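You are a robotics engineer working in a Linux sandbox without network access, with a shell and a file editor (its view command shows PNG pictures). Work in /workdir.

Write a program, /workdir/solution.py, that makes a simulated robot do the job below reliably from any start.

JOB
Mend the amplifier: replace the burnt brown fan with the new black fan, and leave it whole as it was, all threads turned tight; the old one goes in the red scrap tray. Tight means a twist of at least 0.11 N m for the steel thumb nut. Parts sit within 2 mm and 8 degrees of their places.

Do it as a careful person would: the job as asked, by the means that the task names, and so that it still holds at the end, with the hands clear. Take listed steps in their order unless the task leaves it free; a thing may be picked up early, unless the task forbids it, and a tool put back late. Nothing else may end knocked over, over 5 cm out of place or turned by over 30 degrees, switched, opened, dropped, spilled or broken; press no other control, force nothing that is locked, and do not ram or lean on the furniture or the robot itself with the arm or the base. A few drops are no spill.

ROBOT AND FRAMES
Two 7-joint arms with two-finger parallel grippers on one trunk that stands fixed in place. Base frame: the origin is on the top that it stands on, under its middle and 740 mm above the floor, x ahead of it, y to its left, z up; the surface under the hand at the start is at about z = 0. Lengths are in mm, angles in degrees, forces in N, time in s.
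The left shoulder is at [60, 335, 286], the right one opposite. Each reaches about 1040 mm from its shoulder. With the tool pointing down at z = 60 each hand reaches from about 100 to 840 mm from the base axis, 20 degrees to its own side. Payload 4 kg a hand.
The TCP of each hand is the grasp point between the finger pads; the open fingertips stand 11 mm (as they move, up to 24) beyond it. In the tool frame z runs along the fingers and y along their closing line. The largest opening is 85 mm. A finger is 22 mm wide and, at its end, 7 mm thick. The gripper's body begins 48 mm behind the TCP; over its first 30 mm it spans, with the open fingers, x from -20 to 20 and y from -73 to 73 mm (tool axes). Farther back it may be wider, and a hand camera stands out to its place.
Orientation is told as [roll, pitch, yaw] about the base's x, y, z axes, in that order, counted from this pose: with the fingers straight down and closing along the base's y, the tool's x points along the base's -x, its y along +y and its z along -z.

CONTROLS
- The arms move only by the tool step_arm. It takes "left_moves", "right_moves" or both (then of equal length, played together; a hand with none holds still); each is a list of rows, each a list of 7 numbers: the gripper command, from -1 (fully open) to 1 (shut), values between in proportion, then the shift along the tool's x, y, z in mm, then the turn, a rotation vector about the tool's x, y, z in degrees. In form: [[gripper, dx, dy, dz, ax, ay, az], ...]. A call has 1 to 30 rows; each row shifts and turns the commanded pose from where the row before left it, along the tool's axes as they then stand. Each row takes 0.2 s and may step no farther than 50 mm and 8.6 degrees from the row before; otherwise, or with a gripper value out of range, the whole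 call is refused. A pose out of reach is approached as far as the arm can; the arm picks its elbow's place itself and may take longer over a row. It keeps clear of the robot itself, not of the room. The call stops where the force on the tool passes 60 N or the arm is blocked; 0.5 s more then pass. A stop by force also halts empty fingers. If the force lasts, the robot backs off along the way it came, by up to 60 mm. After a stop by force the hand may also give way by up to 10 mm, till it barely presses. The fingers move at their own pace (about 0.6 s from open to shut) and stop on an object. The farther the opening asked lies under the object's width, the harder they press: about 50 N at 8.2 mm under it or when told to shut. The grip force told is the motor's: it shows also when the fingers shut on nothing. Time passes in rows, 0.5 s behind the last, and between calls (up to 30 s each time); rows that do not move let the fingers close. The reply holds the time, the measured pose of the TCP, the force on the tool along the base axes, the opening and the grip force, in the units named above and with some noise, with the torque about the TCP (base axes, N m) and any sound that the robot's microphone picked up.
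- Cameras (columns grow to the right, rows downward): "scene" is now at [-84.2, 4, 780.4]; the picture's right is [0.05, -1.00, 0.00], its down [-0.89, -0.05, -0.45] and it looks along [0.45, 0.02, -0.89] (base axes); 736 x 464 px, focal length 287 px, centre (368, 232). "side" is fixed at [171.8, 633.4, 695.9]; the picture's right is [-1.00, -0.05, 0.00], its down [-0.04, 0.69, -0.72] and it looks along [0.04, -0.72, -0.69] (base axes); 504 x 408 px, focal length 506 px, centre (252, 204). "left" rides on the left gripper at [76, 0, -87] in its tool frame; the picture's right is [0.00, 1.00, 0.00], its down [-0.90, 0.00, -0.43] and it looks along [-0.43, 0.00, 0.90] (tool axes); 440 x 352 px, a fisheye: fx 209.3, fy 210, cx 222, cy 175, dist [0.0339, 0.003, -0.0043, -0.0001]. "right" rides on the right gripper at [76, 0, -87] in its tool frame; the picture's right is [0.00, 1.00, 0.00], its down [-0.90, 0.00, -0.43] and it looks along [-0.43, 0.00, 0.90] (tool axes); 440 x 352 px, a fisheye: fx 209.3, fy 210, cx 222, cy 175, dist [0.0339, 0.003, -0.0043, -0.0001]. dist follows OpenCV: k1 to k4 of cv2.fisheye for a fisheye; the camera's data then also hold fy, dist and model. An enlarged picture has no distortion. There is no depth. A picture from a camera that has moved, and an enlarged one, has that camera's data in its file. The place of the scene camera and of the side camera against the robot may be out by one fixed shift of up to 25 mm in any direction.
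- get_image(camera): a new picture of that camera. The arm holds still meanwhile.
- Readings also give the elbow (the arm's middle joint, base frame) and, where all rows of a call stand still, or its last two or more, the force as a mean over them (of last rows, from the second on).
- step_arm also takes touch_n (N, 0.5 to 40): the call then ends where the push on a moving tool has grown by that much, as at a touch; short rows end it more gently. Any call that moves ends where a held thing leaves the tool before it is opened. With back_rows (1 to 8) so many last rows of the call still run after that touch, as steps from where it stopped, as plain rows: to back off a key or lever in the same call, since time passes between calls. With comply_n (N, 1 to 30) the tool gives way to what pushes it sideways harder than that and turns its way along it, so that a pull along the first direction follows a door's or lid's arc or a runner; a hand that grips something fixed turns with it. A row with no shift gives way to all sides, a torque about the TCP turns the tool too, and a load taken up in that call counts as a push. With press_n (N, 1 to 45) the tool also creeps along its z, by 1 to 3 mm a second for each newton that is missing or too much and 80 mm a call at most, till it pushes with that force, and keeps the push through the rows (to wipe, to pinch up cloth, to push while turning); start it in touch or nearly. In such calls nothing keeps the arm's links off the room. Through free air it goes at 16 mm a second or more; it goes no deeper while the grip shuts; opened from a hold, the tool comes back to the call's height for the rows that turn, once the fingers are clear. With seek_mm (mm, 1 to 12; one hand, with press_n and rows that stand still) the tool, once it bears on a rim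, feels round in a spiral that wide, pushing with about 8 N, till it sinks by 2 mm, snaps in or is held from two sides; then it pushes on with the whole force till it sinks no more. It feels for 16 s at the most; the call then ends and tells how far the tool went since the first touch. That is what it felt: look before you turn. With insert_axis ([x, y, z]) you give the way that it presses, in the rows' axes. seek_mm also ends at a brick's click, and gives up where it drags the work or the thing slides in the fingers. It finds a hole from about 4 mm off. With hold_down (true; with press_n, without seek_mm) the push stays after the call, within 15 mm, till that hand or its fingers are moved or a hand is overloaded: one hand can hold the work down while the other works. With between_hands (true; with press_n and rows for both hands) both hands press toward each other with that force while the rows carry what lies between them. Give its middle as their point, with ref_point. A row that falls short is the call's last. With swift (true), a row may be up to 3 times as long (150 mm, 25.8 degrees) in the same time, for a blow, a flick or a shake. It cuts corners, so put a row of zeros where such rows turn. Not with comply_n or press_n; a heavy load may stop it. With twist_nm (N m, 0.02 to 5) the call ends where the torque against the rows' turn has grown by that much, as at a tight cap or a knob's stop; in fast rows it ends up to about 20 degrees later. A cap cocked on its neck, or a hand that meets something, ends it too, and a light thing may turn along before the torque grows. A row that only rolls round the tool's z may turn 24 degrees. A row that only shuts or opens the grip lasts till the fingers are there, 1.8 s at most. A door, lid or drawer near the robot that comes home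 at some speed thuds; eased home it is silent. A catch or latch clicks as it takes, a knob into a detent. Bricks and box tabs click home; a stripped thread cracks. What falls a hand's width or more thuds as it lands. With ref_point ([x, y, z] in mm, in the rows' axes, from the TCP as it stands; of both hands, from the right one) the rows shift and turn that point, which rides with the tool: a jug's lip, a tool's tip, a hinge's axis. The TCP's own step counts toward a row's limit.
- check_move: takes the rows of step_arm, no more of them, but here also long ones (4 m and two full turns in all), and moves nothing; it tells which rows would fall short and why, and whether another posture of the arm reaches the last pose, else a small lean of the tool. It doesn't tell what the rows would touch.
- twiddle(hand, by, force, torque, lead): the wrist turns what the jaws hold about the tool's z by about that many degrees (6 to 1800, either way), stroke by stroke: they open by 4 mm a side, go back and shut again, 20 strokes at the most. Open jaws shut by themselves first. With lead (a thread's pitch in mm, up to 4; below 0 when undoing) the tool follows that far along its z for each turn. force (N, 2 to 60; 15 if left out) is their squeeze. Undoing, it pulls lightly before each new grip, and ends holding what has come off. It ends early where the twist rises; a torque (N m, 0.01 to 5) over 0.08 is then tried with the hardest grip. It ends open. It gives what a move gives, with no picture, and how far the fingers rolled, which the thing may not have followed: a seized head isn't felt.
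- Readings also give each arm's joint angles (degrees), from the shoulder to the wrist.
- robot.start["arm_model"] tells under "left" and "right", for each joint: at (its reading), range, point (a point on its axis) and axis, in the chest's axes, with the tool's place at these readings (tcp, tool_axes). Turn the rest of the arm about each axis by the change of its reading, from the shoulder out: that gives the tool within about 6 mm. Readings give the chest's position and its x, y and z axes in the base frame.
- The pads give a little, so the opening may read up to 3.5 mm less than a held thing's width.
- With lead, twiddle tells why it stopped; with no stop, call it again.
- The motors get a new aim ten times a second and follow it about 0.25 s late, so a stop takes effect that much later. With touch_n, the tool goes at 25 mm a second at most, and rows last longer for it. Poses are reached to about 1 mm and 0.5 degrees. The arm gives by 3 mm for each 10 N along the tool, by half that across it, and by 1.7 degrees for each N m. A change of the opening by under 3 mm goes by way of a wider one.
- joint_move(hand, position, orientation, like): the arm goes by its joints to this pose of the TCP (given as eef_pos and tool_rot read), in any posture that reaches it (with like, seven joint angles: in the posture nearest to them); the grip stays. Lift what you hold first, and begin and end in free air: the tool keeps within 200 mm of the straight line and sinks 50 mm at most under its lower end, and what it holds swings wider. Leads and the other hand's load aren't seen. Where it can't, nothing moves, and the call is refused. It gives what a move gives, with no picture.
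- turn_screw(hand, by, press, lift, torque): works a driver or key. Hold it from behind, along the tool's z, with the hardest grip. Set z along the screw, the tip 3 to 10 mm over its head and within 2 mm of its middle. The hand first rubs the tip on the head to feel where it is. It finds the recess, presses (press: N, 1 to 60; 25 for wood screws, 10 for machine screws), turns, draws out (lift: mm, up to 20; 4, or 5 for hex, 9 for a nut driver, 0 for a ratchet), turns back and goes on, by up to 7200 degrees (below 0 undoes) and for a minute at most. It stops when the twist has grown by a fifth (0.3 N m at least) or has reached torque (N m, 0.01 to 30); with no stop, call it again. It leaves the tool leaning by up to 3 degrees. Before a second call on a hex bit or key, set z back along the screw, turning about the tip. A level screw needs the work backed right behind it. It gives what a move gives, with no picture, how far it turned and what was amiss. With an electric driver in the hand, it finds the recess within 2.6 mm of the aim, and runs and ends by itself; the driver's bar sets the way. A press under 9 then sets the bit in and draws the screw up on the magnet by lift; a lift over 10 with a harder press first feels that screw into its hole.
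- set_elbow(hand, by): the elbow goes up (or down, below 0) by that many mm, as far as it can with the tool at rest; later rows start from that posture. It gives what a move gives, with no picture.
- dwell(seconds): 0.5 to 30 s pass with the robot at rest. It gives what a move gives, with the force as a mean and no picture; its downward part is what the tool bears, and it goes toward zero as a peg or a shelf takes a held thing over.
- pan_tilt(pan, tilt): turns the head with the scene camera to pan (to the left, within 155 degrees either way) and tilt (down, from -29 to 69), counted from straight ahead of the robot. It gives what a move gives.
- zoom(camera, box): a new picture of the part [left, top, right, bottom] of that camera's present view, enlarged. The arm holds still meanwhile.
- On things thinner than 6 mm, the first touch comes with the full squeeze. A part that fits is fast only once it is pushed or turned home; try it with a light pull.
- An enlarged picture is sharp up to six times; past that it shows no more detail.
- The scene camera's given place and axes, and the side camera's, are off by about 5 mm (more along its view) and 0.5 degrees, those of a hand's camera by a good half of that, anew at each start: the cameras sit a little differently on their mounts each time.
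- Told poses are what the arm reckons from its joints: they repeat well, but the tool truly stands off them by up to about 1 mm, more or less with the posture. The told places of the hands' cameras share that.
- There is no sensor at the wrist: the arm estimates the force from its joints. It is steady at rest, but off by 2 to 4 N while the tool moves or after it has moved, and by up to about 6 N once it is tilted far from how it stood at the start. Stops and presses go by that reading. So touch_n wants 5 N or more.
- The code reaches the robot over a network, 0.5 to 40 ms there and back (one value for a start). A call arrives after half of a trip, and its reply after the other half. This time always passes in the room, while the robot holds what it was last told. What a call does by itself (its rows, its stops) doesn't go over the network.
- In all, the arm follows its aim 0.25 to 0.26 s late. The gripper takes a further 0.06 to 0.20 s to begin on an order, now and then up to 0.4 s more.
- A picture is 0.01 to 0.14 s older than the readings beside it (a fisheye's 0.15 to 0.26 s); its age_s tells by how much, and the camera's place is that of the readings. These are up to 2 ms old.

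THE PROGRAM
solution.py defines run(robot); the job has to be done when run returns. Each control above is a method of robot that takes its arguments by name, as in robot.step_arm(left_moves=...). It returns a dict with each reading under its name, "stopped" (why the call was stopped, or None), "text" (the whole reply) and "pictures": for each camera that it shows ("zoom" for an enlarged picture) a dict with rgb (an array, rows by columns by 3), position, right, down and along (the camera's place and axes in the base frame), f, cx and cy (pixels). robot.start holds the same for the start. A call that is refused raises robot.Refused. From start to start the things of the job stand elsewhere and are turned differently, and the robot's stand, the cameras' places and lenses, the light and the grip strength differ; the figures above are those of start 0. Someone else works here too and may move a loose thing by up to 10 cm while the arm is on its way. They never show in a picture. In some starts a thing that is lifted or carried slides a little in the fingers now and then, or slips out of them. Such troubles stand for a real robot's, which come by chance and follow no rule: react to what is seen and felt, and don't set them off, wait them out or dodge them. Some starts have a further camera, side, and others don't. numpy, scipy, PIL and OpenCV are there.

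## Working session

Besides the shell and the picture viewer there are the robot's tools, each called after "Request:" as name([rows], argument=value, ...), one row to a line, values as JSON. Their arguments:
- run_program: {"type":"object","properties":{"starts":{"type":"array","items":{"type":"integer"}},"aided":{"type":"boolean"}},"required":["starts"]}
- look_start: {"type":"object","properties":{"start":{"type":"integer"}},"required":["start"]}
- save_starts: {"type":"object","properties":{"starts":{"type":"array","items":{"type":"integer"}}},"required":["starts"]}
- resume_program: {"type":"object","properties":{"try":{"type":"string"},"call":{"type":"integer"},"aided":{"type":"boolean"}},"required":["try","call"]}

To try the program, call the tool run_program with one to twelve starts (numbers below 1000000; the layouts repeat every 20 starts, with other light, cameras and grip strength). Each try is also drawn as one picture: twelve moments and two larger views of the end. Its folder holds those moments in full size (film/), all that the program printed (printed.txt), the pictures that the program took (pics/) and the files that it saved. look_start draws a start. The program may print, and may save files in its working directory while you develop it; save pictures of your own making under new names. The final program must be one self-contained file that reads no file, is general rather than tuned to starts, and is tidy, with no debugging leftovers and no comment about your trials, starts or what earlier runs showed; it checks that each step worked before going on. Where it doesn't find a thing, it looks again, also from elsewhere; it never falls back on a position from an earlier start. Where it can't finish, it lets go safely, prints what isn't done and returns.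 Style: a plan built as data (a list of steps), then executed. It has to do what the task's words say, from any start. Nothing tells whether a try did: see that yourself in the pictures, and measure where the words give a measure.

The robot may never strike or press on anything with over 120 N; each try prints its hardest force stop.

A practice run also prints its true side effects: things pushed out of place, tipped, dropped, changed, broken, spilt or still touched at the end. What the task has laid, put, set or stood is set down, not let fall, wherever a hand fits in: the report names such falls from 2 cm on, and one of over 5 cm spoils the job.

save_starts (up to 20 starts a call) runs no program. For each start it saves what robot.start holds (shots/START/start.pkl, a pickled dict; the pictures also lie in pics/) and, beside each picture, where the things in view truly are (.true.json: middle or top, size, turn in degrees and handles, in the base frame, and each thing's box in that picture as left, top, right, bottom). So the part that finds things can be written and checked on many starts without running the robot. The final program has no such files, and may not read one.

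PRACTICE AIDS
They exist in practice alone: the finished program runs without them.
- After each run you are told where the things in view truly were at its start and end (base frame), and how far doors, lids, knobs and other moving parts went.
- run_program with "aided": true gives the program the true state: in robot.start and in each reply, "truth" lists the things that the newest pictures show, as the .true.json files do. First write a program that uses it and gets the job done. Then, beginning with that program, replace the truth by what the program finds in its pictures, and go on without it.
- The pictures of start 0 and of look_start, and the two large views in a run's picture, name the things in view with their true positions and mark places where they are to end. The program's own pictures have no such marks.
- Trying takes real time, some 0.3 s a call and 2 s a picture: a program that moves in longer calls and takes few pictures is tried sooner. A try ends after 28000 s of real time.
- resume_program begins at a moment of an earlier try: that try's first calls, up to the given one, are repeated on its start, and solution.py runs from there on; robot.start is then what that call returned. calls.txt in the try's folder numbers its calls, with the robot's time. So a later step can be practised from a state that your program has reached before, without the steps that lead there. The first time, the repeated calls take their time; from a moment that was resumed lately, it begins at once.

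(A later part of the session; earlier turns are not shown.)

```bash
cd /workdir; cat src/a_geom.py src/b_view.py
```

```text
from contextlib import suppress
from dataclasses import dataclass

import numpy as np
import cv2
from scipy.ndimage import map_coordinates
from scipy.optimize import least_squares
from scipy.spatial.transform import Rotation

# ---------------------------------------------------------------- rigid poses (4 x 4, mm)

UP = np.array([0.0, 0.0, 1.0])
POINTING_DOWN = np.diag([-1.0, 1.0, -1.0])


def turn(rotvec):
    """Rotation matrix of a rotation vector given in degrees."""
    return cv2.Rodrigues(np.radians(np.asarray(rotvec, float)))[0]


def rotvec(R):
    return Rotation.from_matrix(R).as_rotvec(degrees=True)


def pose(p=(0, 0, 0), R=np.eye(3)):
    T = np.eye(4)
    T[:3, :3], T[:3, 3] = R, p
    return T


def level(p, yaw=0.0):
    return pose(p, turn([0, 0, yaw]))


def raised(T, by):
    return pose(T[:3, 3] + by * UP, T[:3, :3])


def inverse(T):
    return pose(-T[:3, :3].T @ T[:3, 3], T[:3, :3].T)


def apply(T, points):
    return np.asarray(points, float) @ T[:3, :3].T + T[:3, 3]


def yaw_of(T):
    return np.degrees(np.arctan2(T[1, 0] - T[0, 1], T[0, 0] + T[1, 1]))


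def lean_of(T):
    """The rotation vector that tips the vertical onto the frame's z."""
    return unit(np.cross(UP, T[:3, 2])) * tilt_of(T)


def tilt_of(T):
    return np.degrees(np.arccos(np.clip(T[2, 2], -1, 1)))


def wrap(angle, period=360.0):
    return (angle + period / 2) % period - period / 2


def unit(v):
    return v / np.maximum(np.linalg.norm(v, axis=-1, keepdims=True), 1e-9)


def apart(a, b):
    """Horizontal distance of two points."""
    return float(np.hypot(a[0] - b[0], a[1] - b[1]))


# ---------------------------------------------------------------- pictures

CHANNELS = {
    "light": lambda c: c.mean(2),
    "blue": lambda c: c[..., 2] - c[..., :2].max(2),
    "red": lambda c: c[..., 0] - c[..., 1:].max(2),
    "yellow": lambda c: c[..., :2].mean(2) - c[..., 2],
}
DARK = 25.0  # added to a brightness before it divides a contrast


class View:
    """A picture with its camera; `mount` corrects the camera's told place."""

    def __init__(self, picture, mount=np.eye(4), hidden_by=()):
        self.rgb = cv2.GaussianBlur(np.asarray(picture["rgb"], np.float32), (0, 0), 0.7)
        axes = np.array([picture["right"], picture["down"], picture["along"]], float).T
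        self.told = pose(picture["position"], Rotation.from_matrix(axes).as_matrix())
        self.camera = self.told @ mount
        self.eye = self.camera[:3, 3]
        self.focal = np.array([picture["f"], picture.get("fy", picture["f"])], float)
        self.centre = np.array([picture["cx"], picture["cy"]], float) - 0.5
        self.size = np.array(self.rgb.shape[1::-1])
        self.fisheye = picture["dist"] if picture.get("model") == "fisheye" else None
        self.hidden_by = list(hidden_by)
        self.channels = {name: make(self.rgb) for name, make in CHANNELS.items()}

    def project(self, points):
        c = (np.asarray(points, float) - self.eye) @ self.camera[:3, :3]
        if self.fisheye is None:
            flat = c[..., :2] / np.maximum(c[..., 2:], 1.0)
        else:
            angle = np.arctan2(np.linalg.norm(c[..., :2], axis=-1, keepdims=True), c[..., 2:])
            bent = angle * (1 + sum(k * angle ** (2 * i + 2) for i, k in enumerate(self.fisheye)))
            flat = unit(c[..., :2]) * np.where(angle < 1.05, bent, 9.0)
        return self.centre + self.focal * flat

    def shows(self, pixels, margin=0.0):
        return ((pixels >= margin) & (pixels <= self.size - 1 - margin)).all(-1)

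    def pixel_size(self, point):
        return np.linalg.norm(self.eye - point) / self.focal[0]

    def tint(self, points):
        """How warm the picture's colour is at these points, and how light against its bright parts."""
        rows_columns = self.project(points).T[::-1]
        rgb = np.median([map_coordinates(plane, rows_columns, order=1) for plane in self.rgb.transpose(2, 0, 1)], axis=1)
        return (rgb[0] - rgb[2]) / (rgb.mean() + 10), rgb.mean() / np.percentile(self.channels["light"], 80)

    def plan(self, middle, half, cell):
        """The picture laid out on the level plane through `middle`.

        Gives the cells' points, which of them are seen, their colours and each channel's relative slope.
        """
        ticks = np.arange(-np.ceil(half / cell), np.ceil(half / cell) + 1) * cell
        x, y = np.meshgrid(ticks, ticks)
        points = np.asarray(middle, float) + np.stack([x, y, 0 * x], -1)
        pixels = self.project(points).astype(np.float32)
        seen = self.shows(pixels) & ~blocked(self.eye, points.reshape(-1, 3), self.hidden_by).reshape(x.shape)
        rgb = cv2.GaussianBlur(self.rgb, (0, 0), max(0.3, 0.5 * cell / self.pixel_size(middle)))
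        rgb = cv2.remap(rgb, pixels, None, cv2.INTER_LINEAR, borderMode=cv2.BORDER_REPLICATE)
        light = cv2.GaussianBlur(rgb.mean(2), (0, 0), 1.0) + DARK
        slopes = {name: (cv2.Sobel(make(rgb), -1, 1, 0) + 1j * cv2.Sobel(make(rgb), -1, 0, 1)) * seen / (4 * light)
                  for name, make in CHANNELS.items()}
        return points, seen, rgb, slopes


def box_distance(points, box):
    """Distance of points from a box (pose, low corner, high corner); negative inside it."""
    T, low, high = box
    local = apply(inverse(T), points)
    beyond = np.maximum(low - local, local - high)
    return np.linalg.norm(np.maximum(beyond, 0), axis=-1) + np.minimum(beyond.max(-1), 0)


def blocked(eye, points, boxes):
    """Which points lie behind one of the boxes, seen from eye."""
    hidden = np.zeros(len(points), bool)
    for T, low, high in boxes:
        back = inverse(T)
        start = apply(back, points)
        ray = apply(back, eye) - start
        ray[np.abs(ray) < 1e-9] = 1e-9
        a, b = (np.asarray(low) - start) / ray, (np.asarray(high) - start) / ray
        enter, leave = np.minimum(a, b).max(1), np.maximum(a, b).min(1)
        hidden |= (enter < leave) & (leave > 0) & (enter < 1)
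    return hidden


# ---------------------------------------------------------------- finding edge models in pictures

class Edges:
    """Points along level edges of a part, with their outward directions.

    sign: how the channel changes going outward (0: either way).
    wall: the height of the wall below the edge; where that wall faces the camera, the
    outline is its foot (a wall of None hides the point there instead).
    """

    def __init__(self, outline, z, channel, sign, wall=0.0):
        points, outward = outline
        self.points = np.c_[points, np.full(len(points), float(z))]
        self.outward = np.c_[outward, np.zeros(len(points))]
        self.channel, self.sign, self.wall = channel, sign, wall

    def seen_from(self, eye):
        """Points, directions along the edge and directions across it, in the part's frame."""
        points = self.points.copy()
        facing = ((eye - points) * self.outward).sum(1) > 0
        keep = ~facing if self.wall is None else np.ones(len(points), bool)
        points[facing, 2] -= self.wall or 0.0
        return points[keep], np.cross(UP, self.outward[keep]), self.outward[keep]


class Drum:
    """The outline of a cylinder about the part's z, and the rim of the end that faces the camera."""

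    sign = 0

    def __init__(self, radius, top, bottom, channel):
        self.radius, self.ends, self.channel = radius, (top, bottom), channel
        self.outward = np.c_[circle(1.0, int(5 * radius))[1], np.zeros(int(5 * radius))]
        self.points = self.outward * radius + UP * bottom

    def seen_from(self, eye):
        pieces = []
        wall_faces = self.outward @ eye > self.radius
        for z, face in zip(self.ends, (UP, -UP)):
            outward = self.outward[wall_faces | ((eye[2] - z) * face[2] > 0)]
            across = unit(outward - np.outer(outward @ unit(eye), unit(eye)))
            pieces.append((outward * self.radius + UP * z, np.cross(UP, outward), across))
        if np.hypot(*eye[:2]) > 2 * self.radius:
            heights = np.linspace(*self.ends, 8)[1:-1]
            for side in (-1, 1):
                angle = np.arctan2(eye[1], eye[0]) + side * np.arccos(self.radius / np.hypot(*eye[:2]))
                outward = np.tile([np.cos(angle), np.sin(angle), 0.0], (len(heights), 1))
                pieces.append((outward * self.radius + np.outer(heights, UP), 0 * outward + UP, outward))
        return joined(pieces)


def circle(radius, count, centre=(0, 0), inward=False, bars=0.0):
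    angle = (np.arange(count) + 0.5) * 2 * np.pi / count
    outward = np.c_[np.cos(angle), np.sin(angle)]
    keep = np.abs(outward * radius).min(1) >= bars
    return (outward * radius + centre)[keep], (-outward if inward else outward)[keep]


def rectangle(half_x, half_y, corner, pitch=2.5):
    points, outward = [], []
    for axis, (across, along) in enumerate([(half_x, half_y), (half_y, half_x)]):
        for side in (-1, 1):
            for t in np.linspace(corner - along, along - corner, int(2 * (along - corner) / pitch) + 1):
                points.append(np.roll([side * across, t], axis))
                outward.append(np.roll([side, 0.0], axis))
    return np.array(points), np.array(outward)


def joined(outlines):
    return tuple(np.concatenate(part) for part in zip(*outlines))


def search(view, model, turns, middle, radius, count=1, own=()):
    """The poses around `middle`, at its height, at which the model's edges best match the picture.

    turns: the orientations to try; own: boxes in the model's frame that hide parts of it.
    Gives (merit, pose) pairs, the best first.
    """
    middle = np.asarray(middle, float)
    cell = max(1.0, 0.8 * view.pixel_size(middle))
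    extent = max(np.linalg.norm(edges.points, axis=1).max() for edges in model) + 20
    points, seen, _, slopes = view.plan(middle, radius + extent, cell)
    fields = {}
    for channel, signed in {(edges.channel, edges.sign != 0) for edges in model}:
        slope = slopes[channel] / (np.abs(slopes[channel]) + 0.08)
        slope = slope if signed else slope ** 2 / (np.abs(slope) + 1e-9)
        fields[channel, signed] = np.fft.fft2(slope)
    ray = view.eye - middle
    best, which = np.full(seen.shape, -1.0), np.zeros(seen.shape, int)
    for i, R in enumerate(turns):
        stencils, total = {key: np.zeros(seen.shape, complex) for key in fields}, 0
        for edges in model:
            seen_edges = edges.seen_from(ray @ R)
            local, along, across = (v[~blocked(ray @ R, seen_edges[0], own)] @ R.T for v in seen_edges)
            flat = local + (local - ray) * local[:, 2:] / (ray[2] - local[:, 2:])
            along, across = (v - np.outer(v[:, 2] / ray[2], ray) for v in (along, across))
            normal = 1j * (along[:, 0] + 1j * along[:, 1])
            normal *= np.sign((normal.conj() * (across[:, 0] + 1j * across[:, 1])).real) / (np.abs(normal) + 1e-9)
            column, row = np.round(flat[:, :2] / cell).astype(int).T
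            np.add.at(stencils[edges.channel, edges.sign != 0], (row, column),
                      normal * edges.sign if edges.sign else normal ** 2)
            total += len(local)
        merit = np.fft.ifft2(sum(fields[key] * np.fft.fft2(stencils[key]).conj() for key in fields)).real / total
        which[merit > best], best = i, np.maximum(best, merit)
    best[np.linalg.norm(points - middle, axis=-1) > radius] = -1
    found = []
    for _ in range(count):
        at = np.unravel_index(best.argmax(), best.shape)
        if best[at] > 0:
            found.append((float(best[at]), pose(points[at], turns[which[at]])))
        best[np.linalg.norm(points - points[at], axis=-1) < 0.5 * extent] = -1
    return found


def match_edges(view, model, T, reach, boxes):
    """For each visible model point: the point, the picture's normal, and where the edge really is."""
    found, expected = [np.zeros((0, 8))], 0
    eye = apply(inverse(T), view.eye)
    for edges in model:
        local, along, across = edges.seen_from(eye)
        points = apply(T, local)
        pixels = view.project(points)
        along, across = (view.project(apply(T, local + 0.1 * v)) - pixels for v in (along, across))
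        normal = unit(np.c_[along[:, 1], -along[:, 0]])
        per_mm = 10 * (normal * across).sum(1)
        normal *= np.sign(per_mm)[:, None]
        keep = view.shows(pixels, 3) & ~blocked(view.eye, points, boxes) & (np.abs(per_mm) > 0.05)
        if not keep.any():
            continue
        local, pixels, normal, per_mm = local[keep], pixels[keep], normal[keep], np.abs(per_mm[keep])
        expected += len(local)
        span = max(2.0, reach * float(np.median(per_mm)))
        steps = np.arange(-np.ceil(span) - 1.5, np.ceil(span) + 1.6, 0.5)
        side = np.c_[-normal[:, 1], normal[:, 0]]
        at = (pixels[:, None, None] + steps[:, None, None] * normal[:, None, None]
              + np.array([-1.5, 0, 1.5])[:, None] * side[:, None, None])
        profile, light = (map_coordinates(view.channels[name], [at[..., 1], at[..., 0]], order=1, mode="nearest")
                          .mean(2) for name in (edges.channel, "light"))
        slope = (profile[:, 4:] - profile[:, :-4]) / (light.mean(1, keepdims=True) + DARK)
        slope = slope * edges.sign if edges.sign else np.abs(slope)
        steps = steps[2:-2]
        peak = (slope[:, 1:-1] >= slope[:, :-2]) & (slope[:, 1:-1] >= slope[:, 2:])
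        merit = np.sqrt(np.maximum(slope[:, 1:-1], 0)) * peak * np.exp(-0.5 * (steps[1:-1] / span) ** 2)
        best = merit.argmax(1) + 1
        rows = np.arange(len(best))
        before, top, after = slope[rows, best - 1], slope[rows, best], slope[rows, best + 1]
        shift = steps[best] + 0.25 * (before - after) / np.minimum(before - 2 * top + after, -1e-9)
        good = (merit.max(1) > 0) & (top > 0.03)
        target = (pixels * normal).sum(1) + shift
        found.append(np.c_[local, normal, target, per_mm, np.minimum(top / 0.15, 1.0)][good])
    return np.concatenate(found), expected


def fit(view, model, guess, slack, own=(), tolerance=0.3):
    """Pose that lays the model's edges on those in the view, and the share of edges that agree.

    slack: how far the pose may be expected to lie from the guess (mm, then degrees, base axes).
    own: boxes in the model's frame that hide parts of it; tolerance: of an edge that agrees (mm).
    """
    def posed(q):
        return pose(guess[:3, 3] + q[:3], turn(q[3:]) @ guess[:3, :3])

    def misses(q):
        return ((view.project(apply(posed(q), m[:, :3])) * m[:, 3:5]).sum(1) - m[:, 5]) / m[:, 6]

    q, prior = np.zeros(6), np.diag(1.0 / np.square(slack))
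    for reach in np.maximum((3, 2, 1.2, 0.7, 0.5), 1.5 * tolerance):
        T = posed(q)
        m, expected = match_edges(view, model, T, reach, view.hidden_by + [(T @ B, *size) for B, *size in own])
        if len(m) < 12:
            return guess, 0.0
        miss = misses(q)
        slopes = np.stack([(misses(q + 0.01 * d) - miss) / 0.01 for d in np.eye(6)], 1)
        step = np.zeros(6)
        for scale in np.array([1.0, 0.6, 0.4, 0.3, 0.25]) * reach:
            weight = m[:, 7] / (1 + ((miss + slopes @ step) / scale) ** 2) ** 2 / reach ** 2
            step = -np.linalg.solve((slopes.T * weight) @ slopes + prior,
                                    (slopes.T * weight) @ miss + prior @ q)
        q = q + step
    return posed(q), float((np.abs(misses(q)) < tolerance).sum() / max(expected, 40))
```

```bash
cd /workdir; cat src/c_things.py src/d_hand.py
```

```text
# ---------------------------------------------------------------- the things of the job

LOOSE_HOLD = (3, 3, 3, 4, 4, 4)


@dataclass(eq=False)
class Shape:
    """How a kind of thing looks and is held. Its frame lies in the middle of its top face."""
    edges: list
    solids: list            # boxes (low corner, high corner) that it fills
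    height: float
    radius: float           # of its outline, seen from above
    symmetry: float         # the turn that leaves it looking the same (0: round)
    agree: float            # the share of its edges that a picture has to confirm
    width: float = 0.0      # between the pads
    depth: float = 0.0      # of the fingertips under its top face
    room: float = 0.0       # the free ground that it and the fingers need around its middle
    slack: tuple = (8, 8, 8, 10, 10, 10)  # how freely a picture may shift (mm) and turn (degrees) it
    held_slack: tuple = LOOSE_HOLD        # the same in the fingers, once they have centred it
    tolerance: float = 0.3  # how far an edge in a picture may lie from the model's
    leans: int = 0          # how far aslant it may lie
    tinted: object = None   # tells it by its frame's warmth and lightness from things with like edges
    held: list = None       # the edges that show how it sits in the fingers, if they are others
    hints: tuple = ()       # further edges that help to find it, but don't always show

    def turns(self, around=0.0):
        return [turn([0, 0, around - self.symmetry / 2 + yaw]) for yaw in np.arange(0, self.symmetry or 1, 6)]


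HOLES = [(20, -20), (-20, 20), (20, 20), (-20, -20)]
STUDS, STUD_HEIGHT = HOLES[:2], 35.0
PITCH, THREAD_TURN = 0.7, 2170.0  # mm a turn; degrees from the thread's start to the nut's seat

SQUARE = rectangle(25, 25, 4)
BORES = joined([circle(2.4, 10, hole) for hole in HOLES])
FRAME = np.array([(s * x, t * y, 0) for s in (-1, 1) for t in (-1, 1) for x, y in ((22.5, 15), (15, 22.5))])
FAN_EDGES = [Edges(circle(23.4, 60), 0, "light", 1), Edges(BORES, 0, "light", 1)]
RINGS = [(3.9, 6.1), (9.35, 11.55), (14.85, 17.05), (19.85, 22.0), (23.35,)]

AMPLIFIER = Shape(
    [Edges(rectangle(34, 39, 4), 0, "blue", -1, 2.0),
     Edges(circle(23, 60, inward=True), 0, "blue", -1, None),
     Edges(joined([circle(3.5, 12, hole) for hole in HOLES[2:]]), 0, "blue", 1)],
    [((-38, -62, -38), (38, 62, -16)), ((-34, -39, -16), (34, 39, -0.5))]
    + [((x - 2, y - 2, 0), (x + 2, y + 2, STUD_HEIGHT)) for x, y in STUDS],
    height=38, radius=52, symmetry=180, agree=0.7)
TRAY = Shape(
    [Edges(rectangle(50, 50, 10), 0, "red", -1, None)],
    [((-50, -50, -22), (50, 50, 0))],
    height=22, radius=65, symmetry=90, agree=0.5, leans=9)
NEW_FAN = Shape(
    FAN_EDGES + [Edges(circle(9.1, 48), 0, "light", -1), Edges(SQUARE, 0, "light", 0, 20)],
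    [((-25, -25, -19.5), (25, 25, -0.5))],
    height=20, radius=34, symmetry=90, agree=0.6, width=50, depth=13, room=50, leans=45,
    tinted=lambda warmth, light: warmth < 0.25 and light < 0.55)
OLD_FAN = Shape(
    FAN_EDGES + [Edges(circle(9.0, 48), -0.5, "red", 1), Edges(SQUARE, 0, "light", 0, 20)],
    [((-25, -25, -19.5), (25, 25, -0.5))],
    height=20, radius=34, symmetry=90, agree=0.6, width=50, depth=12, room=50, leans=45,
    tinted=lambda warmth, light: warmth > 0.25)
GUARD = Shape(
    [Edges(circle(r, 12 + 4 * int(r / 3), inward=not outer, bars=2), 0, "light", -1)
     for ring in RINGS for outer, r in enumerate(ring)]
    + [Edges(BORES, 0, "light", 1), Edges(SQUARE, 0, "light", 0)],
    [((-25, -25, -7.5), (25, 25, -0.5))],
    height=8, radius=34, symmetry=90, agree=0.7, width=50, depth=7.6, room=48, leans=45)
NUT = Shape(
    [Edges(circle(8.3, 40), -1, "light", 0)],
    [((-9, -9, -17.5), (9, 9, 0))],
    height=18, radius=12, symmetry=0, agree=0.7, width=17.5, depth=14.5, room=36,
    slack=(4, 4, 0.3, 0.3, 0.3, 0.1), held_slack=(0.15, 0.15, 3, 3, 3, 0.1), tolerance=0.5,
    held=[Drum(8.5, -1, -11.5, "light")], hints=(Edges(circle(8.6, 40), -1, "yellow", 1),))


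class Thing:
    """A thing and what is known of its pose: on its own, or relative to what carries it."""

    def __init__(self, name, shape, seat=None):
        self.name, self.shape = name, shape
        self.seat = seat  # its place in the whole amplifier
        self.carrier = self.relative = None
        self.not_at = []  # places where the fingers have looked for it in vain

    def __str__(self):
        return self.name

    @property
    def pose(self):
        return self.relative if self.carrier is None else self.carrier.pose @ self.relative

    @property
    def position(self):
        return self.pose[:3, 3]

    @property
    def loose(self):
        return self.carrier is None and self.relative is not None

    @property
    def boxes(self):
        return [] if self.relative is None else [(self.pose, *solid) for solid in self.shape.solids]

    def place(self, T, carrier=None):
        self.carrier, self.relative = carrier, T if carrier is None else inverse(carrier.pose) @ T

    def like_before(self, T):
        """Of the poses that look the same as T, the one turned least from the known pose."""
        turned = yaw_of(inverse(self.pose) @ T)
        return T @ level((0, 0, 0), (wrap(turned, self.shape.symmetry) if self.shape.symmetry else 0) - turned)


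# ---------------------------------------------------------------- a hand

class Trouble(Exception):
    """Something didn't go as it should; the step may be tried again."""


class OutOfReach(Trouble):
    """The arm can't get to a place; nothing has moved."""


FULLY_OPEN = 85.0
REACH = (250.0, 700.0)  # horizontal distance from the shoulder, with the fingers down
SPIN_LIMIT = 130.0      # of the wrist's roll from the middle of its range; farther, the elbow swings out
TOUCH = 6.0             # N


def fingertip(gap):
    """How far the fingertips stand beyond the TCP at this opening."""
    return float(np.interp(gap, [0, 10, 18, 26, 38, 50, 58, 72, 85], [24, 24.4, 24.3, 24, 22.8, 21, 19.2, 15.6, 11]))


def hand_outline(gap):
    """Points on the outside of the fingers, the gripper's body and its camera."""
    profile = [(11, 0, 0), (11, 3.5, 0), (11, 7, 0), (11, 10.5, 3.5), (11, 14, 7), (12, 17, 20), (13, 20, 32), (18, 38, 45)]
    fingers = [(x * wide, side * (gap / 2 + out), up - fingertip(gap))
               for wide, out, up in profile for x in np.linspace(-1, 1, 7) for side in (-1, 1)]
    body = [(x, y, 48) for x in (-20, 0, 20) for y in np.linspace(-73, 73, 13)]
    camera = [(x, y, 74) for x in (-100, -80, -60, -40) for y in (-18, 0, 18)]
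    return np.array(fingers + body + camera)


class Hand:
    """One arm. Its frame lies at the TCP with z up the fingers, y along their closing line
    and the camera on the side of -x, so that it is level while the fingers point down."""

    def __init__(self, robot, side):
        self.robot, self.side, self.reading = robot, side, robot.start
        self.outward = 1 if side == "left" else -1
        self.shoulder = np.add(robot.start["chest position"], robot.start["arm_model"][side]["point"][1])
        self.opening = FULLY_OPEN
        self.load = None
        self.mount = None
        self.lens = View(robot.start["pictures"][side])
        self.lens_place = inverse(self.pose) @ self.lens.told

    @property
    def pose(self):
        angles = self.reading[self.side + "_tool_rot"]
        return pose(self.reading[self.side + "_eef_pos"], Rotation.from_euler("xyz", angles, degrees=True).as_matrix())

    @property
    def position(self):
        return self.pose[:3, 3]

    @property
    def gap(self):
        return self.reading[self.side + "_finger_gap"]

    @property
    def boxes(self):
        """What of the hand can hide things from its camera."""
        half, tip = self.gap / 2, fingertip(self.gap)
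        solids = [((-38, -75, 45), (38, 75, 200))]
        for wide, out, low, high in ((12, 15, -1, 40), (20, 42, 30, 75)):
            solids += [((-wide, half - 1, low - tip), (wide, half + out, high - tip)),
                       ((-wide, -half - out, low - tip), (wide, 1 - half, high - tip))]
        return [(self.pose, *solid) for solid in solids]

    # -- where the arm can go

    def reaches(self, point):
        other_shoulder = self.shoulder * (1, -1, 1)
        return REACH[0] <= apart(point, self.shoulder) <= REACH[1] and apart(point, other_shoulder) > 120

    def bearing(self, point):
        return np.degrees(np.arctan2(point[1] - self.shoulder[1], point[0] - self.shoulder[0]))

    def spin_at(self, T):
        """The wrist's roll at this pose: 0 with the camera on the side away from the shoulder."""
        return wrap(yaw_of(T) - self.bearing(T[:3, 3]) - 180)

    @property
    def spin(self):
        """The wrist's present roll; the last joint tells which way round it is wound."""
        joint = -self.outward * self.reading[self.side + "_joint angles"][6]
        return joint + wrap(self.spin_at(self.pose) - joint)

    def at(self, point, spin):
        return level(point, self.bearing(point) + 180 + spin)

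    def can_travel(self, target, height):
        """Asks the robot whether the arm would get to the target by way of that height."""
        up = raised(self.pose, max(0.0, height - self.position[2]))
        rolled = [up @ level((0, 0, 0), roll) for roll in np.linspace(0, self.spin_at(target) - self.spin, 4)]
        rows = self.rows_along([self.pose, *rolled, raised(target, max(0.0, height - target[2, 3])), target])
        return "fall short" not in self.robot.check_move(**{self.side + "_moves": rows})["text"]

    # -- moving

    def row(self, shift=(0, 0, 0), rotation=(0, 0, 0), opening=None):
        grip = 1 - 2 * (self.opening if opening is None else opening) / FULLY_OPEN
        return [float(v) for v in (grip, *POINTING_DOWN @ shift, *POINTING_DOWN @ rotation)]

    def roll_rows(self, angle, rise=0.0):
        count = int(np.ceil(abs(angle) / 19.5))
        return [self.row((0, 0, rise / count), (0, 0, angle / count))] * count if count else []

    def rows_along(self, way):
        steps = [inverse(a) @ b for a, b in zip(way, way[1:])]
        return [self.row(step[:3, 3], rotvec(step[:3, :3])) for step in steps]

    def rows_to(self, target, pace):
        start = self.pose
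        shift, lean = target[:3, 3] - start[:3, 3], lean_of(target) - lean_of(start)
        roll = wrap(yaw_of(target) - yaw_of(start))
        count = int(max(np.linalg.norm(shift) / pace, (abs(roll) + np.linalg.norm(lean)) / 8.4)) + 1
        return self.rows_along([pose(start[:3, 3] + s * shift,
                                     turn(lean_of(start) + s * lean) @ turn([0, 0, yaw_of(start) + s * roll]))
                                for s in np.linspace(0, 1, count + 1)])

    def send(self, rows, **options):
        """Plays the rows; tells whether a stop cut them short."""
        for first in range(0, len(rows), 30):
            self.reading = self.robot.step_arm(**{self.side + "_moves": rows[first:first + 30]}, **options)
            self.check_load()
            if self.reading["stopped"]:
                return True
        return False

    def check_load(self):
        if self.load and self.gap < min(self.load.shape.width, self.load.shape.height) - 4:
            thing, self.load = self.load, None
            thing.place(thing.pose)
            raise Trouble(f"the {thing} slipped out of the fingers")

    def move(self, target, pace=40.0):
        """A straight move through free air."""
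        if self.send(self.rows_to(target, pace) + [self.row()]):
            raise Trouble(f"the {self.side} hand was stopped on its way")
        miss = inverse(self.pose) @ target
        if np.linalg.norm(miss[:3, 3]) > 8 or np.linalg.norm(rotvec(miss[:3, :3])) > 6:
            raise Trouble(f"the {self.side} hand didn't get where it should")

    def settle(self, target):
        """Takes out what a move has left of the way."""
        for _ in range(2):
            miss = inverse(self.pose) @ target
            if np.hypot(*apply(miss, -20 * UP)[:2]) < 0.5 and np.linalg.norm(rotvec(miss[:3, :3])) < 0.5:
                break
            self.move(target)

    def feel(self, target, pace=2.0, force=TOUCH):
        """A slow straight move; tells whether it ended at a touch."""
        return self.send(self.rows_to(target, pace), touch_n=force)

    def touch_down(self, target, clear, pace):
        """From `clear` mm right over the target down by feel; tells the height of the touch."""
        self.settle(raised(target, clear))
        if not self.feel(raised(target, -7), pace):
            raise Trouble(f"the {self.load} found nothing to stand on")
        return self.position[2]

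    def roll_to(self, spin):
        self.send([self.row()] + self.roll_rows(spin - self.spin))

    def lift_elbow(self):
        self.reading = self.robot.set_elbow(hand=self.side, by=300)

    def rise(self, height, pace=30.0):
        if self.position[2] < height - 3:
            self.move(raised(self.pose, height - self.position[2]), pace)

    def travel(self, target, height):
        """Up to that height, across, and down to the target: the last of the way down by feel."""
        self.rise(height)
        across = raised(target, max(0.0, height - target[2, 3]))
        if abs(self.spin_at(across) - self.spin) > 50:
            self.roll_to(self.spin_at(across))
        self.move(across, 30.0 if self.load else 45.0)
        drop = across[2, 3] - target[2, 3]
        if drop > 50:
            self.move(raised(target, 35), 20.0)
        if drop > 1 and self.feel(target, 5.0, TOUCH + 4):
            raise Trouble(f"the {self.side} hand met something on its way down")

    def swing_to(self, point, spin):
        """A move by the joints that ends with the elbow up and forward, far from the joints' ends."""
        T = self.at(point, spin)
        like = [-self.outward * self.bearing(point), 20, 0, 90, 0, 70, -self.outward * spin]
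        self.reading = self.robot.joint_move(hand=self.side, position=[float(v) for v in point],
                                             orientation=[0.0, 0.0, float(yaw_of(T))], like=[float(v) for v in like])
        if self.reading["stopped"]:
            raise Trouble(f"the {self.side} arm was stopped on its way")

    # -- gripping

    def open(self, opening):
        if self.load:
            self.load.place(self.load.pose)
        self.opening, self.load = min(opening, FULLY_OPEN), None
        self.send([self.row()])

    def shut(self, width):
        """Closes the fingers; tells whether they hold something of that width."""
        self.opening = 0.0
        self.send([self.row()] * 2)
        return abs(self.gap - width) < 3

    # -- looking

    def view(self, picture):
        """The picture, with its camera placed by the hand's own reading."""
        picture = {**picture, "position": apply(self.pose, self.lens_place[:3, 3])}
        return View(picture, np.eye(4) if self.mount is None else self.mount, self.boxes)

    def wide_view(self):
        return self.view(self.robot.get_image(camera=self.side)["pictures"][self.side])

    def close_view(self, point, radius):
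        self.lens.camera = self.pose @ self.lens_place
        self.lens.eye = self.lens.camera[:3, 3]
        half = np.clip(radius / self.lens.pixel_size(point), 36, 150)
        middle = np.clip(self.lens.project(point), half, self.lens.size - half)
        box = [int(v) for v in (*(middle - half), *(middle + half))]
        return self.view(self.robot.zoom(camera=self.side, box=box)["pictures"]["zoom"])
```

```bash
cd /workdir; sed -n 1,360p src/e_job.py
```

```text
# ---------------------------------------------------------------- the job

PRESS, FIRM_PRESS = 2.5, 9.0  # mm that the hand bears down on a loose and a seated nut, so that the amplifier stays put
STROKE, FIRM_STROKE = 2 * SPIN_LIMIT, 130.0  # degrees


class Job:
    def __init__(self, robot):
        self.robot = robot
        self.hands = [Hand(robot, "right"), Hand(robot, "left")]
        self.hand = None
        fan_seat = level((0, 0, OLD_FAN.height))
        guard_seat = raised(fan_seat, GUARD.height)
        self.amplifier = Thing("amplifier", AMPLIFIER)
        self.tray = Thing("scrap tray", TRAY)
        self.old_fan = Thing("old fan", OLD_FAN, fan_seat)
        self.new_fan = Thing("new fan", NEW_FAN, fan_seat)
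        self.guard = Thing("guard", GUARD, guard_seat)
        self.nuts = [Thing(f"{which} nut", NUT, guard_seat @ level((*stud, NUT.height)))
                     for which, stud in zip(("first", "second"), STUDS)]
        self.things = {thing.name: thing for thing in
                       (self.amplifier, self.tray, self.old_fan, self.new_fan, self.guard, *self.nuts)}
        for part in (self.old_fan, self.guard, *self.nuts):
            part.carrier, part.relative = self.amplifier, part.seat
        self.ground = 5.0  # the height of what the amplifier stands on; a guess until it is felt
        self.ground_felt = False

    @property
    def cruise(self):
        """The TCP's height at which hand and load clear the whole amplifier and whatever may lie on it."""
        strays = [thing.position[2] + 45 for thing in self.things.values() if thing.loose]
        return max([self.ground + (123 if self.ground_felt else 145), *np.minimum(strays, self.ground + 155)])

    def on_amplifier(self, thing):
        return thing is self.amplifier or thing.carrier is self.amplifier

    def at_amplifier(self, thing):
        """Whether the thing is over the amplifier or close enough to touch it."""
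        low, high = AMPLIFIER.solids[0]
        return all(np.abs(apply(inverse(self.amplifier.pose), thing.position)[:2]) < np.add(high[:2], thing.shape.radius))

    def obstacles(self, *but):
        return [box for thing in self.things.values() if thing not in but for box in thing.boxes]

    def cover(self, thing):
        """The boxes, in the thing's frame, of the parts that are mounted together with it."""
        seats = {part: np.eye(4) if part is self.amplifier else part.relative
                 for part in self.things.values() if self.on_amplifier(part)}
        return [(inverse(seats[thing]) @ seat, *solid) for part, seat in seats.items()
                if thing in seats and part is not thing for solid in part.shape.solids]

    def candidates(self, view, thing, middle, radius, count=1, leeway=None):
        """Where the picture suggests the thing around `middle`, up to `leeway` higher or lower; the best first."""
        if leeway is None:
            leeway = 21 if np.allclose(view.camera, view.told) else 0 if thing.shape is NUT else 7
        turns = thing.shape.turns(0.0 if thing.relative is None else yaw_of(thing.pose))
        model = [*thing.shape.edges, *thing.shape.hints]
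        found = [pair for lift in range(-leeway, leeway + 1, 7)
                 for pair in search(view, model, turns, middle + lift * UP, radius, count, self.cover(thing))]
        best, distinct = [], 0.1 * radius / view.pixel_size(middle)
        for merit, T in sorted(found, key=lambda pair: -pair[0]):
            if all(apart(view.project(T[:3, 3]), view.project(other[:3, 3])) > distinct for _, other in best):
                best.append((merit, T))
        return best[:count]

    def clearance(self, T, gap, *but):
        points = apply(T, hand_outline(gap))
        return min(box_distance(points, box).min() for box in self.obstacles(*but))

    # -- choosing and preparing a hand

    def use_hand(self, *points):
        """Brings in a hand that reaches all these points, the one at work if it does."""
        if self.hand and (self.hand.load or all(self.hand.reaches(point) for point in points)):
            return self.hand
        able = [hand for hand in self.hands if all(hand.reaches(point) for point in points)]
        if not able:
            raise OutOfReach("no hand reaches the place")
        for other in self.hands:
            if other is not able[0]:
                self.park(other)
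        self.hand = able[0]
        self.hand.swing_to([*self.amplifier.position[:2], self.cruise + 70], SPIN_LIMIT)
        return self.hand

    def park(self, hand):
        hand.rise(self.cruise + 100)
        hand.swing_to([380, 450 * hand.outward, self.cruise + 190], -90 * hand.outward)
        if hand is self.hand:
            self.hand = None

    def ready_hand(self, *points):
        hand = self.use_hand(*points)
        if hand.mount is None:
            self.calibrate(hand)
        return hand

    def calibrate(self, hand):
        """Finds where the camera truly sits: there, its views from all round agree."""
        self.locate(self.amplifier, hand)
        stack = [thing for thing in self.things.values() if self.on_amplifier(thing) and thing.shape is not NUT]
        mark = max(stack, key=lambda thing: thing.position[2])
        middle, low, sightings = mark.position, self.amplifier.position[2] + 85, []
        for spin, rise in ((130, 0), (45, 35), (-45, 0), (-130, 35)):
            hand.travel(hand.at([*middle[:2], low + rise], spin), low)
            T, view = self.sight(hand, mark, 22)
            if T is None:
                raise Trouble(f"the {mark} wasn't seen from all sides")
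            sightings.append((view.told, inverse(view.camera) @ T))
        above = mark.position[2] - self.amplifier.position[2] + AMPLIFIER.height
        if not self.ground_felt:
            self.ground = self.feel_height(hand, solve_mount(sightings, None)[1], 16) - above
            self.ground_felt = True
        hand.mount, T = solve_mount(sightings, self.ground + above)
        self.amplifier.place(level([*T[:2, 3], self.ground + AMPLIFIER.height], yaw_of(self.amplifier.pose)))

    def feel_height(self, hand, T, leeway):
        """Touches the top face at T with shut fingers, held clear of the nuts, and tells its height."""
        hand.open(0)
        yaw = yaw_of(self.amplifier.pose)
        target = self.handiest(hand, [level(T[:3, 3] + fingertip(0) * UP, yaw + way) for way in (-45, 135)])
        hand.travel(raised(target, leeway), self.cruise)
        touched = hand.feel(raised(target, -leeway), 1.5)
        height = hand.position[2] - fingertip(0)
        hand.rise(self.cruise)
        if not touched:
            raise Trouble("the fingers felt nothing where they should")
        return height

    def handiest(self, hand, poses, gap=None, *but):
        """Of these poses of the hand, one in reach with room around it and little roll from the present one."""
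        def cost(T):
            spin = hand.spin_at(T)
            room = 15 if gap is None else self.clearance(T, gap, *but)
            return (abs(spin - hand.spin) + 0.5 * abs(spin) + 1000 * (abs(spin) > SPIN_LIMIT)
                    + 30 * max(0, 15 - room))
        return self.first_in_reach(hand, sorted(poses, key=cost))

    def first_in_reach(self, hand, poses):
        for T in poses:
            if hand.can_travel(T, self.cruise):
                return T
        raise OutOfReach(f"the {hand.side} hand can't get there")

    # -- finding things

    def hover(self, hand, point, spin=None):
        """Puts the hand's camera over the point, with the fingers and their load beside it."""
        if not hand.load and hand.opening < 60:
            hand.rise(self.cruise)
            hand.opening = FULLY_OPEN
        aside = 50 if hand.load and hand.load.shape is not NUT else 30
        spins = (np.clip(hand.spin, -SPIN_LIMIT, SPIN_LIMIT) if spin is None else spin, 0, -110, 110)
        backs = [apply(hand.at([*point[:2], self.cruise], spin), (aside, 0, 0)) for spin in spins]
        hand.travel(self.first_in_reach(hand, map(hand.at, backs, spins)), self.cruise)

    def sight(self, hand, thing, radius, place=None):
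        """One close look for the thing within `radius` of the place, or of where it is thought to be."""
        shape, place = thing.shape, thing.position if place is None else place
        view = hand.close_view(place, shape.radius + radius)
        if hand.load:
            view.hidden_by += hand.load.boxes
        guesses = [T for _, T in self.candidates(view, thing, place, radius, 3)]
        T, score = None, 0.0
        for lean in range(0, shape.leans + 1, 9):
            if lean == 0:
                starts = guesses + [pose(place, thing.pose[:3, :3])]
            elif lean == 9 or score < 0.85:
                starts = [pose(G[:3, 3], turn((*way, 0)) @ G[:3, :3])
                          for G in guesses[:1 + (lean > 9)] for way in circle(lean, 2 * lean // 3)[0]]
            else:
                break
            fits = [fit(view, shape.edges, G, shape.slack, self.cover(thing), shape.tolerance) for G in starts]
            T, score = max([(T, score), *fits], key=lambda pair: pair[1])
        self.note(thing, view, T, score)
        if score < shape.agree or shape.tinted and not shape.tinted(*view.tint(apply(T, FRAME))):
            return None, view
        return thing.like_before(T), view

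    def note(self, *_):
        pass

    def locate(self, thing, hand=None, spin=None):
        """Looks at the thing from close by, searching for it if it isn't where it was."""
        for place in self.places_to_look(thing, hand):
            with suppress(OutOfReach):
                seeker = hand or self.ready_hand(place)
                for _ in range(2):
                    self.hover(seeker, place, spin)
                    T, _ = self.sight(seeker, thing, 22, place)
                    if T is None:
                        break
                    if apart(T[:3, 3], place) < 12:
                        return thing.place(T)
                    place = T[:3, 3]
        raise Trouble(f"the {thing} wasn't found")

    def locate_part(self, thing):
        """Finds a part that has come off; one that has fallen into its place counts as mounted."""
        self.locate(thing)
        seen = inverse(self.amplifier.pose) @ thing.pose
        under = [part for part in (self.old_fan, self.new_fan) if self.on_amplifier(part)]
        square = yaw_of(seen) - wrap(yaw_of(seen), 90)
        if (thing.shape is not NUT and len(under) == (thing is self.guard) and abs(yaw_of(seen) - square) < 5
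                and np.linalg.norm(seen[:3, 3] - thing.seat[:3, 3]) < 3 and tilt_of(seen) < 4):
            thing.carrier, thing.relative = self.amplifier, thing.seat @ level((0, 0, 0), square)

    def places_to_look(self, thing, hand):
        """Where the thing was, then where wide pictures from there and from all around suggest it."""
        last = thing.position
        if last[2] < self.ground + 95 and not thing.not_at:
            yield last
        for offset in [(0, 0), *circle(150, 6)[0]]:
            point = np.array([*(last[:2] + offset), self.ground + thing.shape.height])
            with suppress(OutOfReach):
                seeker = hand or self.hand
                self.hover(seeker, point)
                view = seeker.wide_view()
                found = self.candidates(view, thing, point, 150, 12)
                if thing.shape.leans > 9 and apart(point, self.amplifier.position) < 160:
                    over = np.array([*self.amplifier.position[:2], point[2] + 49])
                    found += self.candidates(view, thing, over, 100, 12, 35)
                found.sort(key=lambda pair: -pair[0])
                yield from [T[:3, 3] for merit, T in found if merit > 0.2 and self.could_be(thing, T[:3, 3])][:3]

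    def could_be(self, thing, point):
        """Whether the thing could lie there, where no other thing is and no search was in vain."""
        others = [other for other in self.things.values() if other is not thing and other is not self.tray
                  and not (self.on_amplifier(thing) and self.on_amplifier(other))]
        return (all(box_distance(point - UP, box) > 2 for other in others for box in other.boxes)
                and all(apart(point, place) > 5 for place in thing.not_at))

    def survey(self):
        """Finds the amplifier, the new fan and the tray roughly with the head camera, then the amplifier exactly."""
        wanted = (self.amplifier, self.new_fan, self.tray)
        for pan in (None, 0, 25, -25):
            if pan is not None:
                for hand in self.hands:
                    self.park(hand)
                self.robot.pan_tilt(pan=pan, tilt=60)
            view = View(self.robot.get_image(camera="scene")["pictures"]["scene"])
            for thing in wanted:
                for merit, T in self.candidates(view, thing, (380, 0, self.ground + thing.shape.height), 450, 1, 0):
                    if merit > 0.5:
                        thing.place(T)
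            if all(thing.relative is not None for thing in wanted):
                break
        else:
            raise Trouble("not seen: " + ", ".join(str(thing) for thing in wanted if thing.relative is None))
        rough = self.amplifier.position
        hand = self.use_hand(rough)
        for _, T in self.candidates(hand.wide_view(), self.amplifier, rough, 140):
            self.amplifier.place(T)
        self.ready_hand(rough)
        shift = self.amplifier.position - rough
        for thing in (self.new_fan, self.tray) * bool(np.linalg.norm(shift) < 45):
            thing.place(level(shift) @ thing.pose)

    def locate_amplifier(self, hand, spin=None):
        self.locate(self.amplifier, hand, spin)
        T, felt = self.amplifier.pose, self.ground + AMPLIFIER.height
        self.amplifier.place(level([*T[:2, 3], felt if abs(T[2, 3] - felt) < 4 else T[2, 3]], yaw_of(T)))

    def free_spot(self, hand, thing):
        """The nearest place beside the amplifier where the ground is bare and flat."""
        middle = np.array([*self.amplifier.position[:2], self.ground])
        others = [other for other in self.things.values() if other.loose]
        tried = []
        for spin in (None, 0, -120, 120):
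            if spin is not None:
                self.hover(hand, middle, spin)
            view = hand.wide_view()
            view.hidden_by += self.obstacles()
            points, bare = bare_ground(view, middle)
            spots = points[bare > thing.shape.room]
            for spot in spots[np.argsort(np.linalg.norm(spots - middle, axis=1))]:
                goal = level(spot + UP * thing.shape.height, yaw_of(thing.pose))
                crowded = any(apart(spot, other.position) < other.shape.room + thing.shape.radius + 5 for other in others)
                if crowded or apart(spot, middle) < 120 or any(apart(spot, other) < 30 for other in tried):
                    continue
                target = goal @ inverse(thing.relative)
                if hand.reaches(spot) and self.clearance(target, thing.shape.width + 14, thing) > 10:
                    tried.append(spot)
                    if hand.can_travel(target, self.cruise):
                        return goal
        raise Trouble(f"there is no free place for the {thing}")

    # -- picking up and setting down

    def grasp_pose(self, thing, yaw=0.0):
        shape = thing.shape
        return thing.pose @ level((0, 0, fingertip(shape.width) - shape.depth), yaw)

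    def straddle(self, hand, thing, target, opening):
        """Brings the open fingers down on both sides of the thing, after a last look at it."""
        hand.opening = opening
        over = level((0, 0, thing.shape.depth + 4))
        hand.travel(target @ over, self.cruise)
        mark = self.amplifier if self.on_amplifier(thing) else thing
        T, _ = self.sight(hand, mark, 8)
        if T is None or apart(T[:3, 3], mark.position) > 2.5:
            raise Trouble(f"the {mark} is no longer where it was")
        hand.settle(target @ over)
        if hand.feel(target, 3.0, TOUCH + 2):
            raise Trouble(f"the fingers met something on their way down to the {thing}")

    def centre(self, hand, nut, target, opening):
        """Feels the ground beside a loose nut and pinches it, so that a grip crosswise has it on the hand's axis.

        Tells whether there was room to turn the hand for that grip.
        """
        hand.opening = opening
        hand.travel(raised(target, NUT.height + 4), self.cruise)
        touched = hand.feel(raised(target, -16), 3.0)
        ground = hand.position[2] - fingertip(hand.gap)
        if not touched or ground > self.ground + 9:
            nut.not_at.append(nut.position)
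            raise Trouble(f"the fingers didn't feel the ground beside the {nut}")
        nut.place(level([*hand.position[:2], ground + NUT.height], yaw_of(hand.pose)))
        hand.move(self.grasp_pose(nut), 3.0)
        roll = -90 if hand.spin > 0 else 90
        if min(self.clearance(self.grasp_pose(nut, share * roll), opening, nut) for share in (0.5, 1)) < 1:
            return False
        self.pinch(hand, nut)
        hand.open(opening)
        nut.place(level([*hand.position[:2], nut.position[2]], yaw_of(hand.pose)))
        hand.move(self.grasp_pose(nut, roll))
        hand.settle(self.grasp_pose(nut, roll))
        return True

    def pinch(self, hand, thing):
        if not hand.shut(thing.shape.width):
            if thing.shape is NUT:
                thing.not_at.append(thing.position)
            raise Trouble(f"the fingers closed to {hand.gap:.0f} mm on what should be the {thing}")

    def take(self, hand, thing):
        """Grips the thing; the pads square it and draw it to their middle."""
        self.pinch(hand, thing)
        held = inverse(hand.pose) @ thing.pose
        square = yaw_of(held) - wrap(yaw_of(held), 90)
        thing.carrier, hand.load = hand, thing
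        thing.relative = pose(held[:3, 3] * (1, 0, 1), turn(lean_of(held) * (0, 1, 0)) @ turn((0, 0, square)))
        thing.not_at.clear()

    def choose_grasp(self, hand, thing):
        """A pose and an opening for the hand; it leans with the thing as far as the arm can."""
        shape = thing.shape
        foot = thing.position[2] - shape.height - shape.width / 2 * np.sin(np.radians(tilt_of(thing.pose)))
        for upright in (0, 0.5, 1):
            grip = thing.pose @ level((0, 0, -shape.depth))
            grip[:3, :3] = turn(-upright * lean_of(grip)) @ grip[:3, :3]
            poses = [grip @ level((0, 0, fingertip(shape.width)), yaw) for yaw in np.arange(0, 360, shape.symmetry or 30)]
            for opening, room in ((shape.width + 14, 2), (shape.width + 7, -1)):
                with suppress(OutOfReach):
                    free = [T for T in poses if self.clearance(T, opening, thing) > room
                            and apply(T, hand_outline(opening))[:, 2].min() > foot - 1]
                    return self.handiest(hand, free, opening, thing), opening
```

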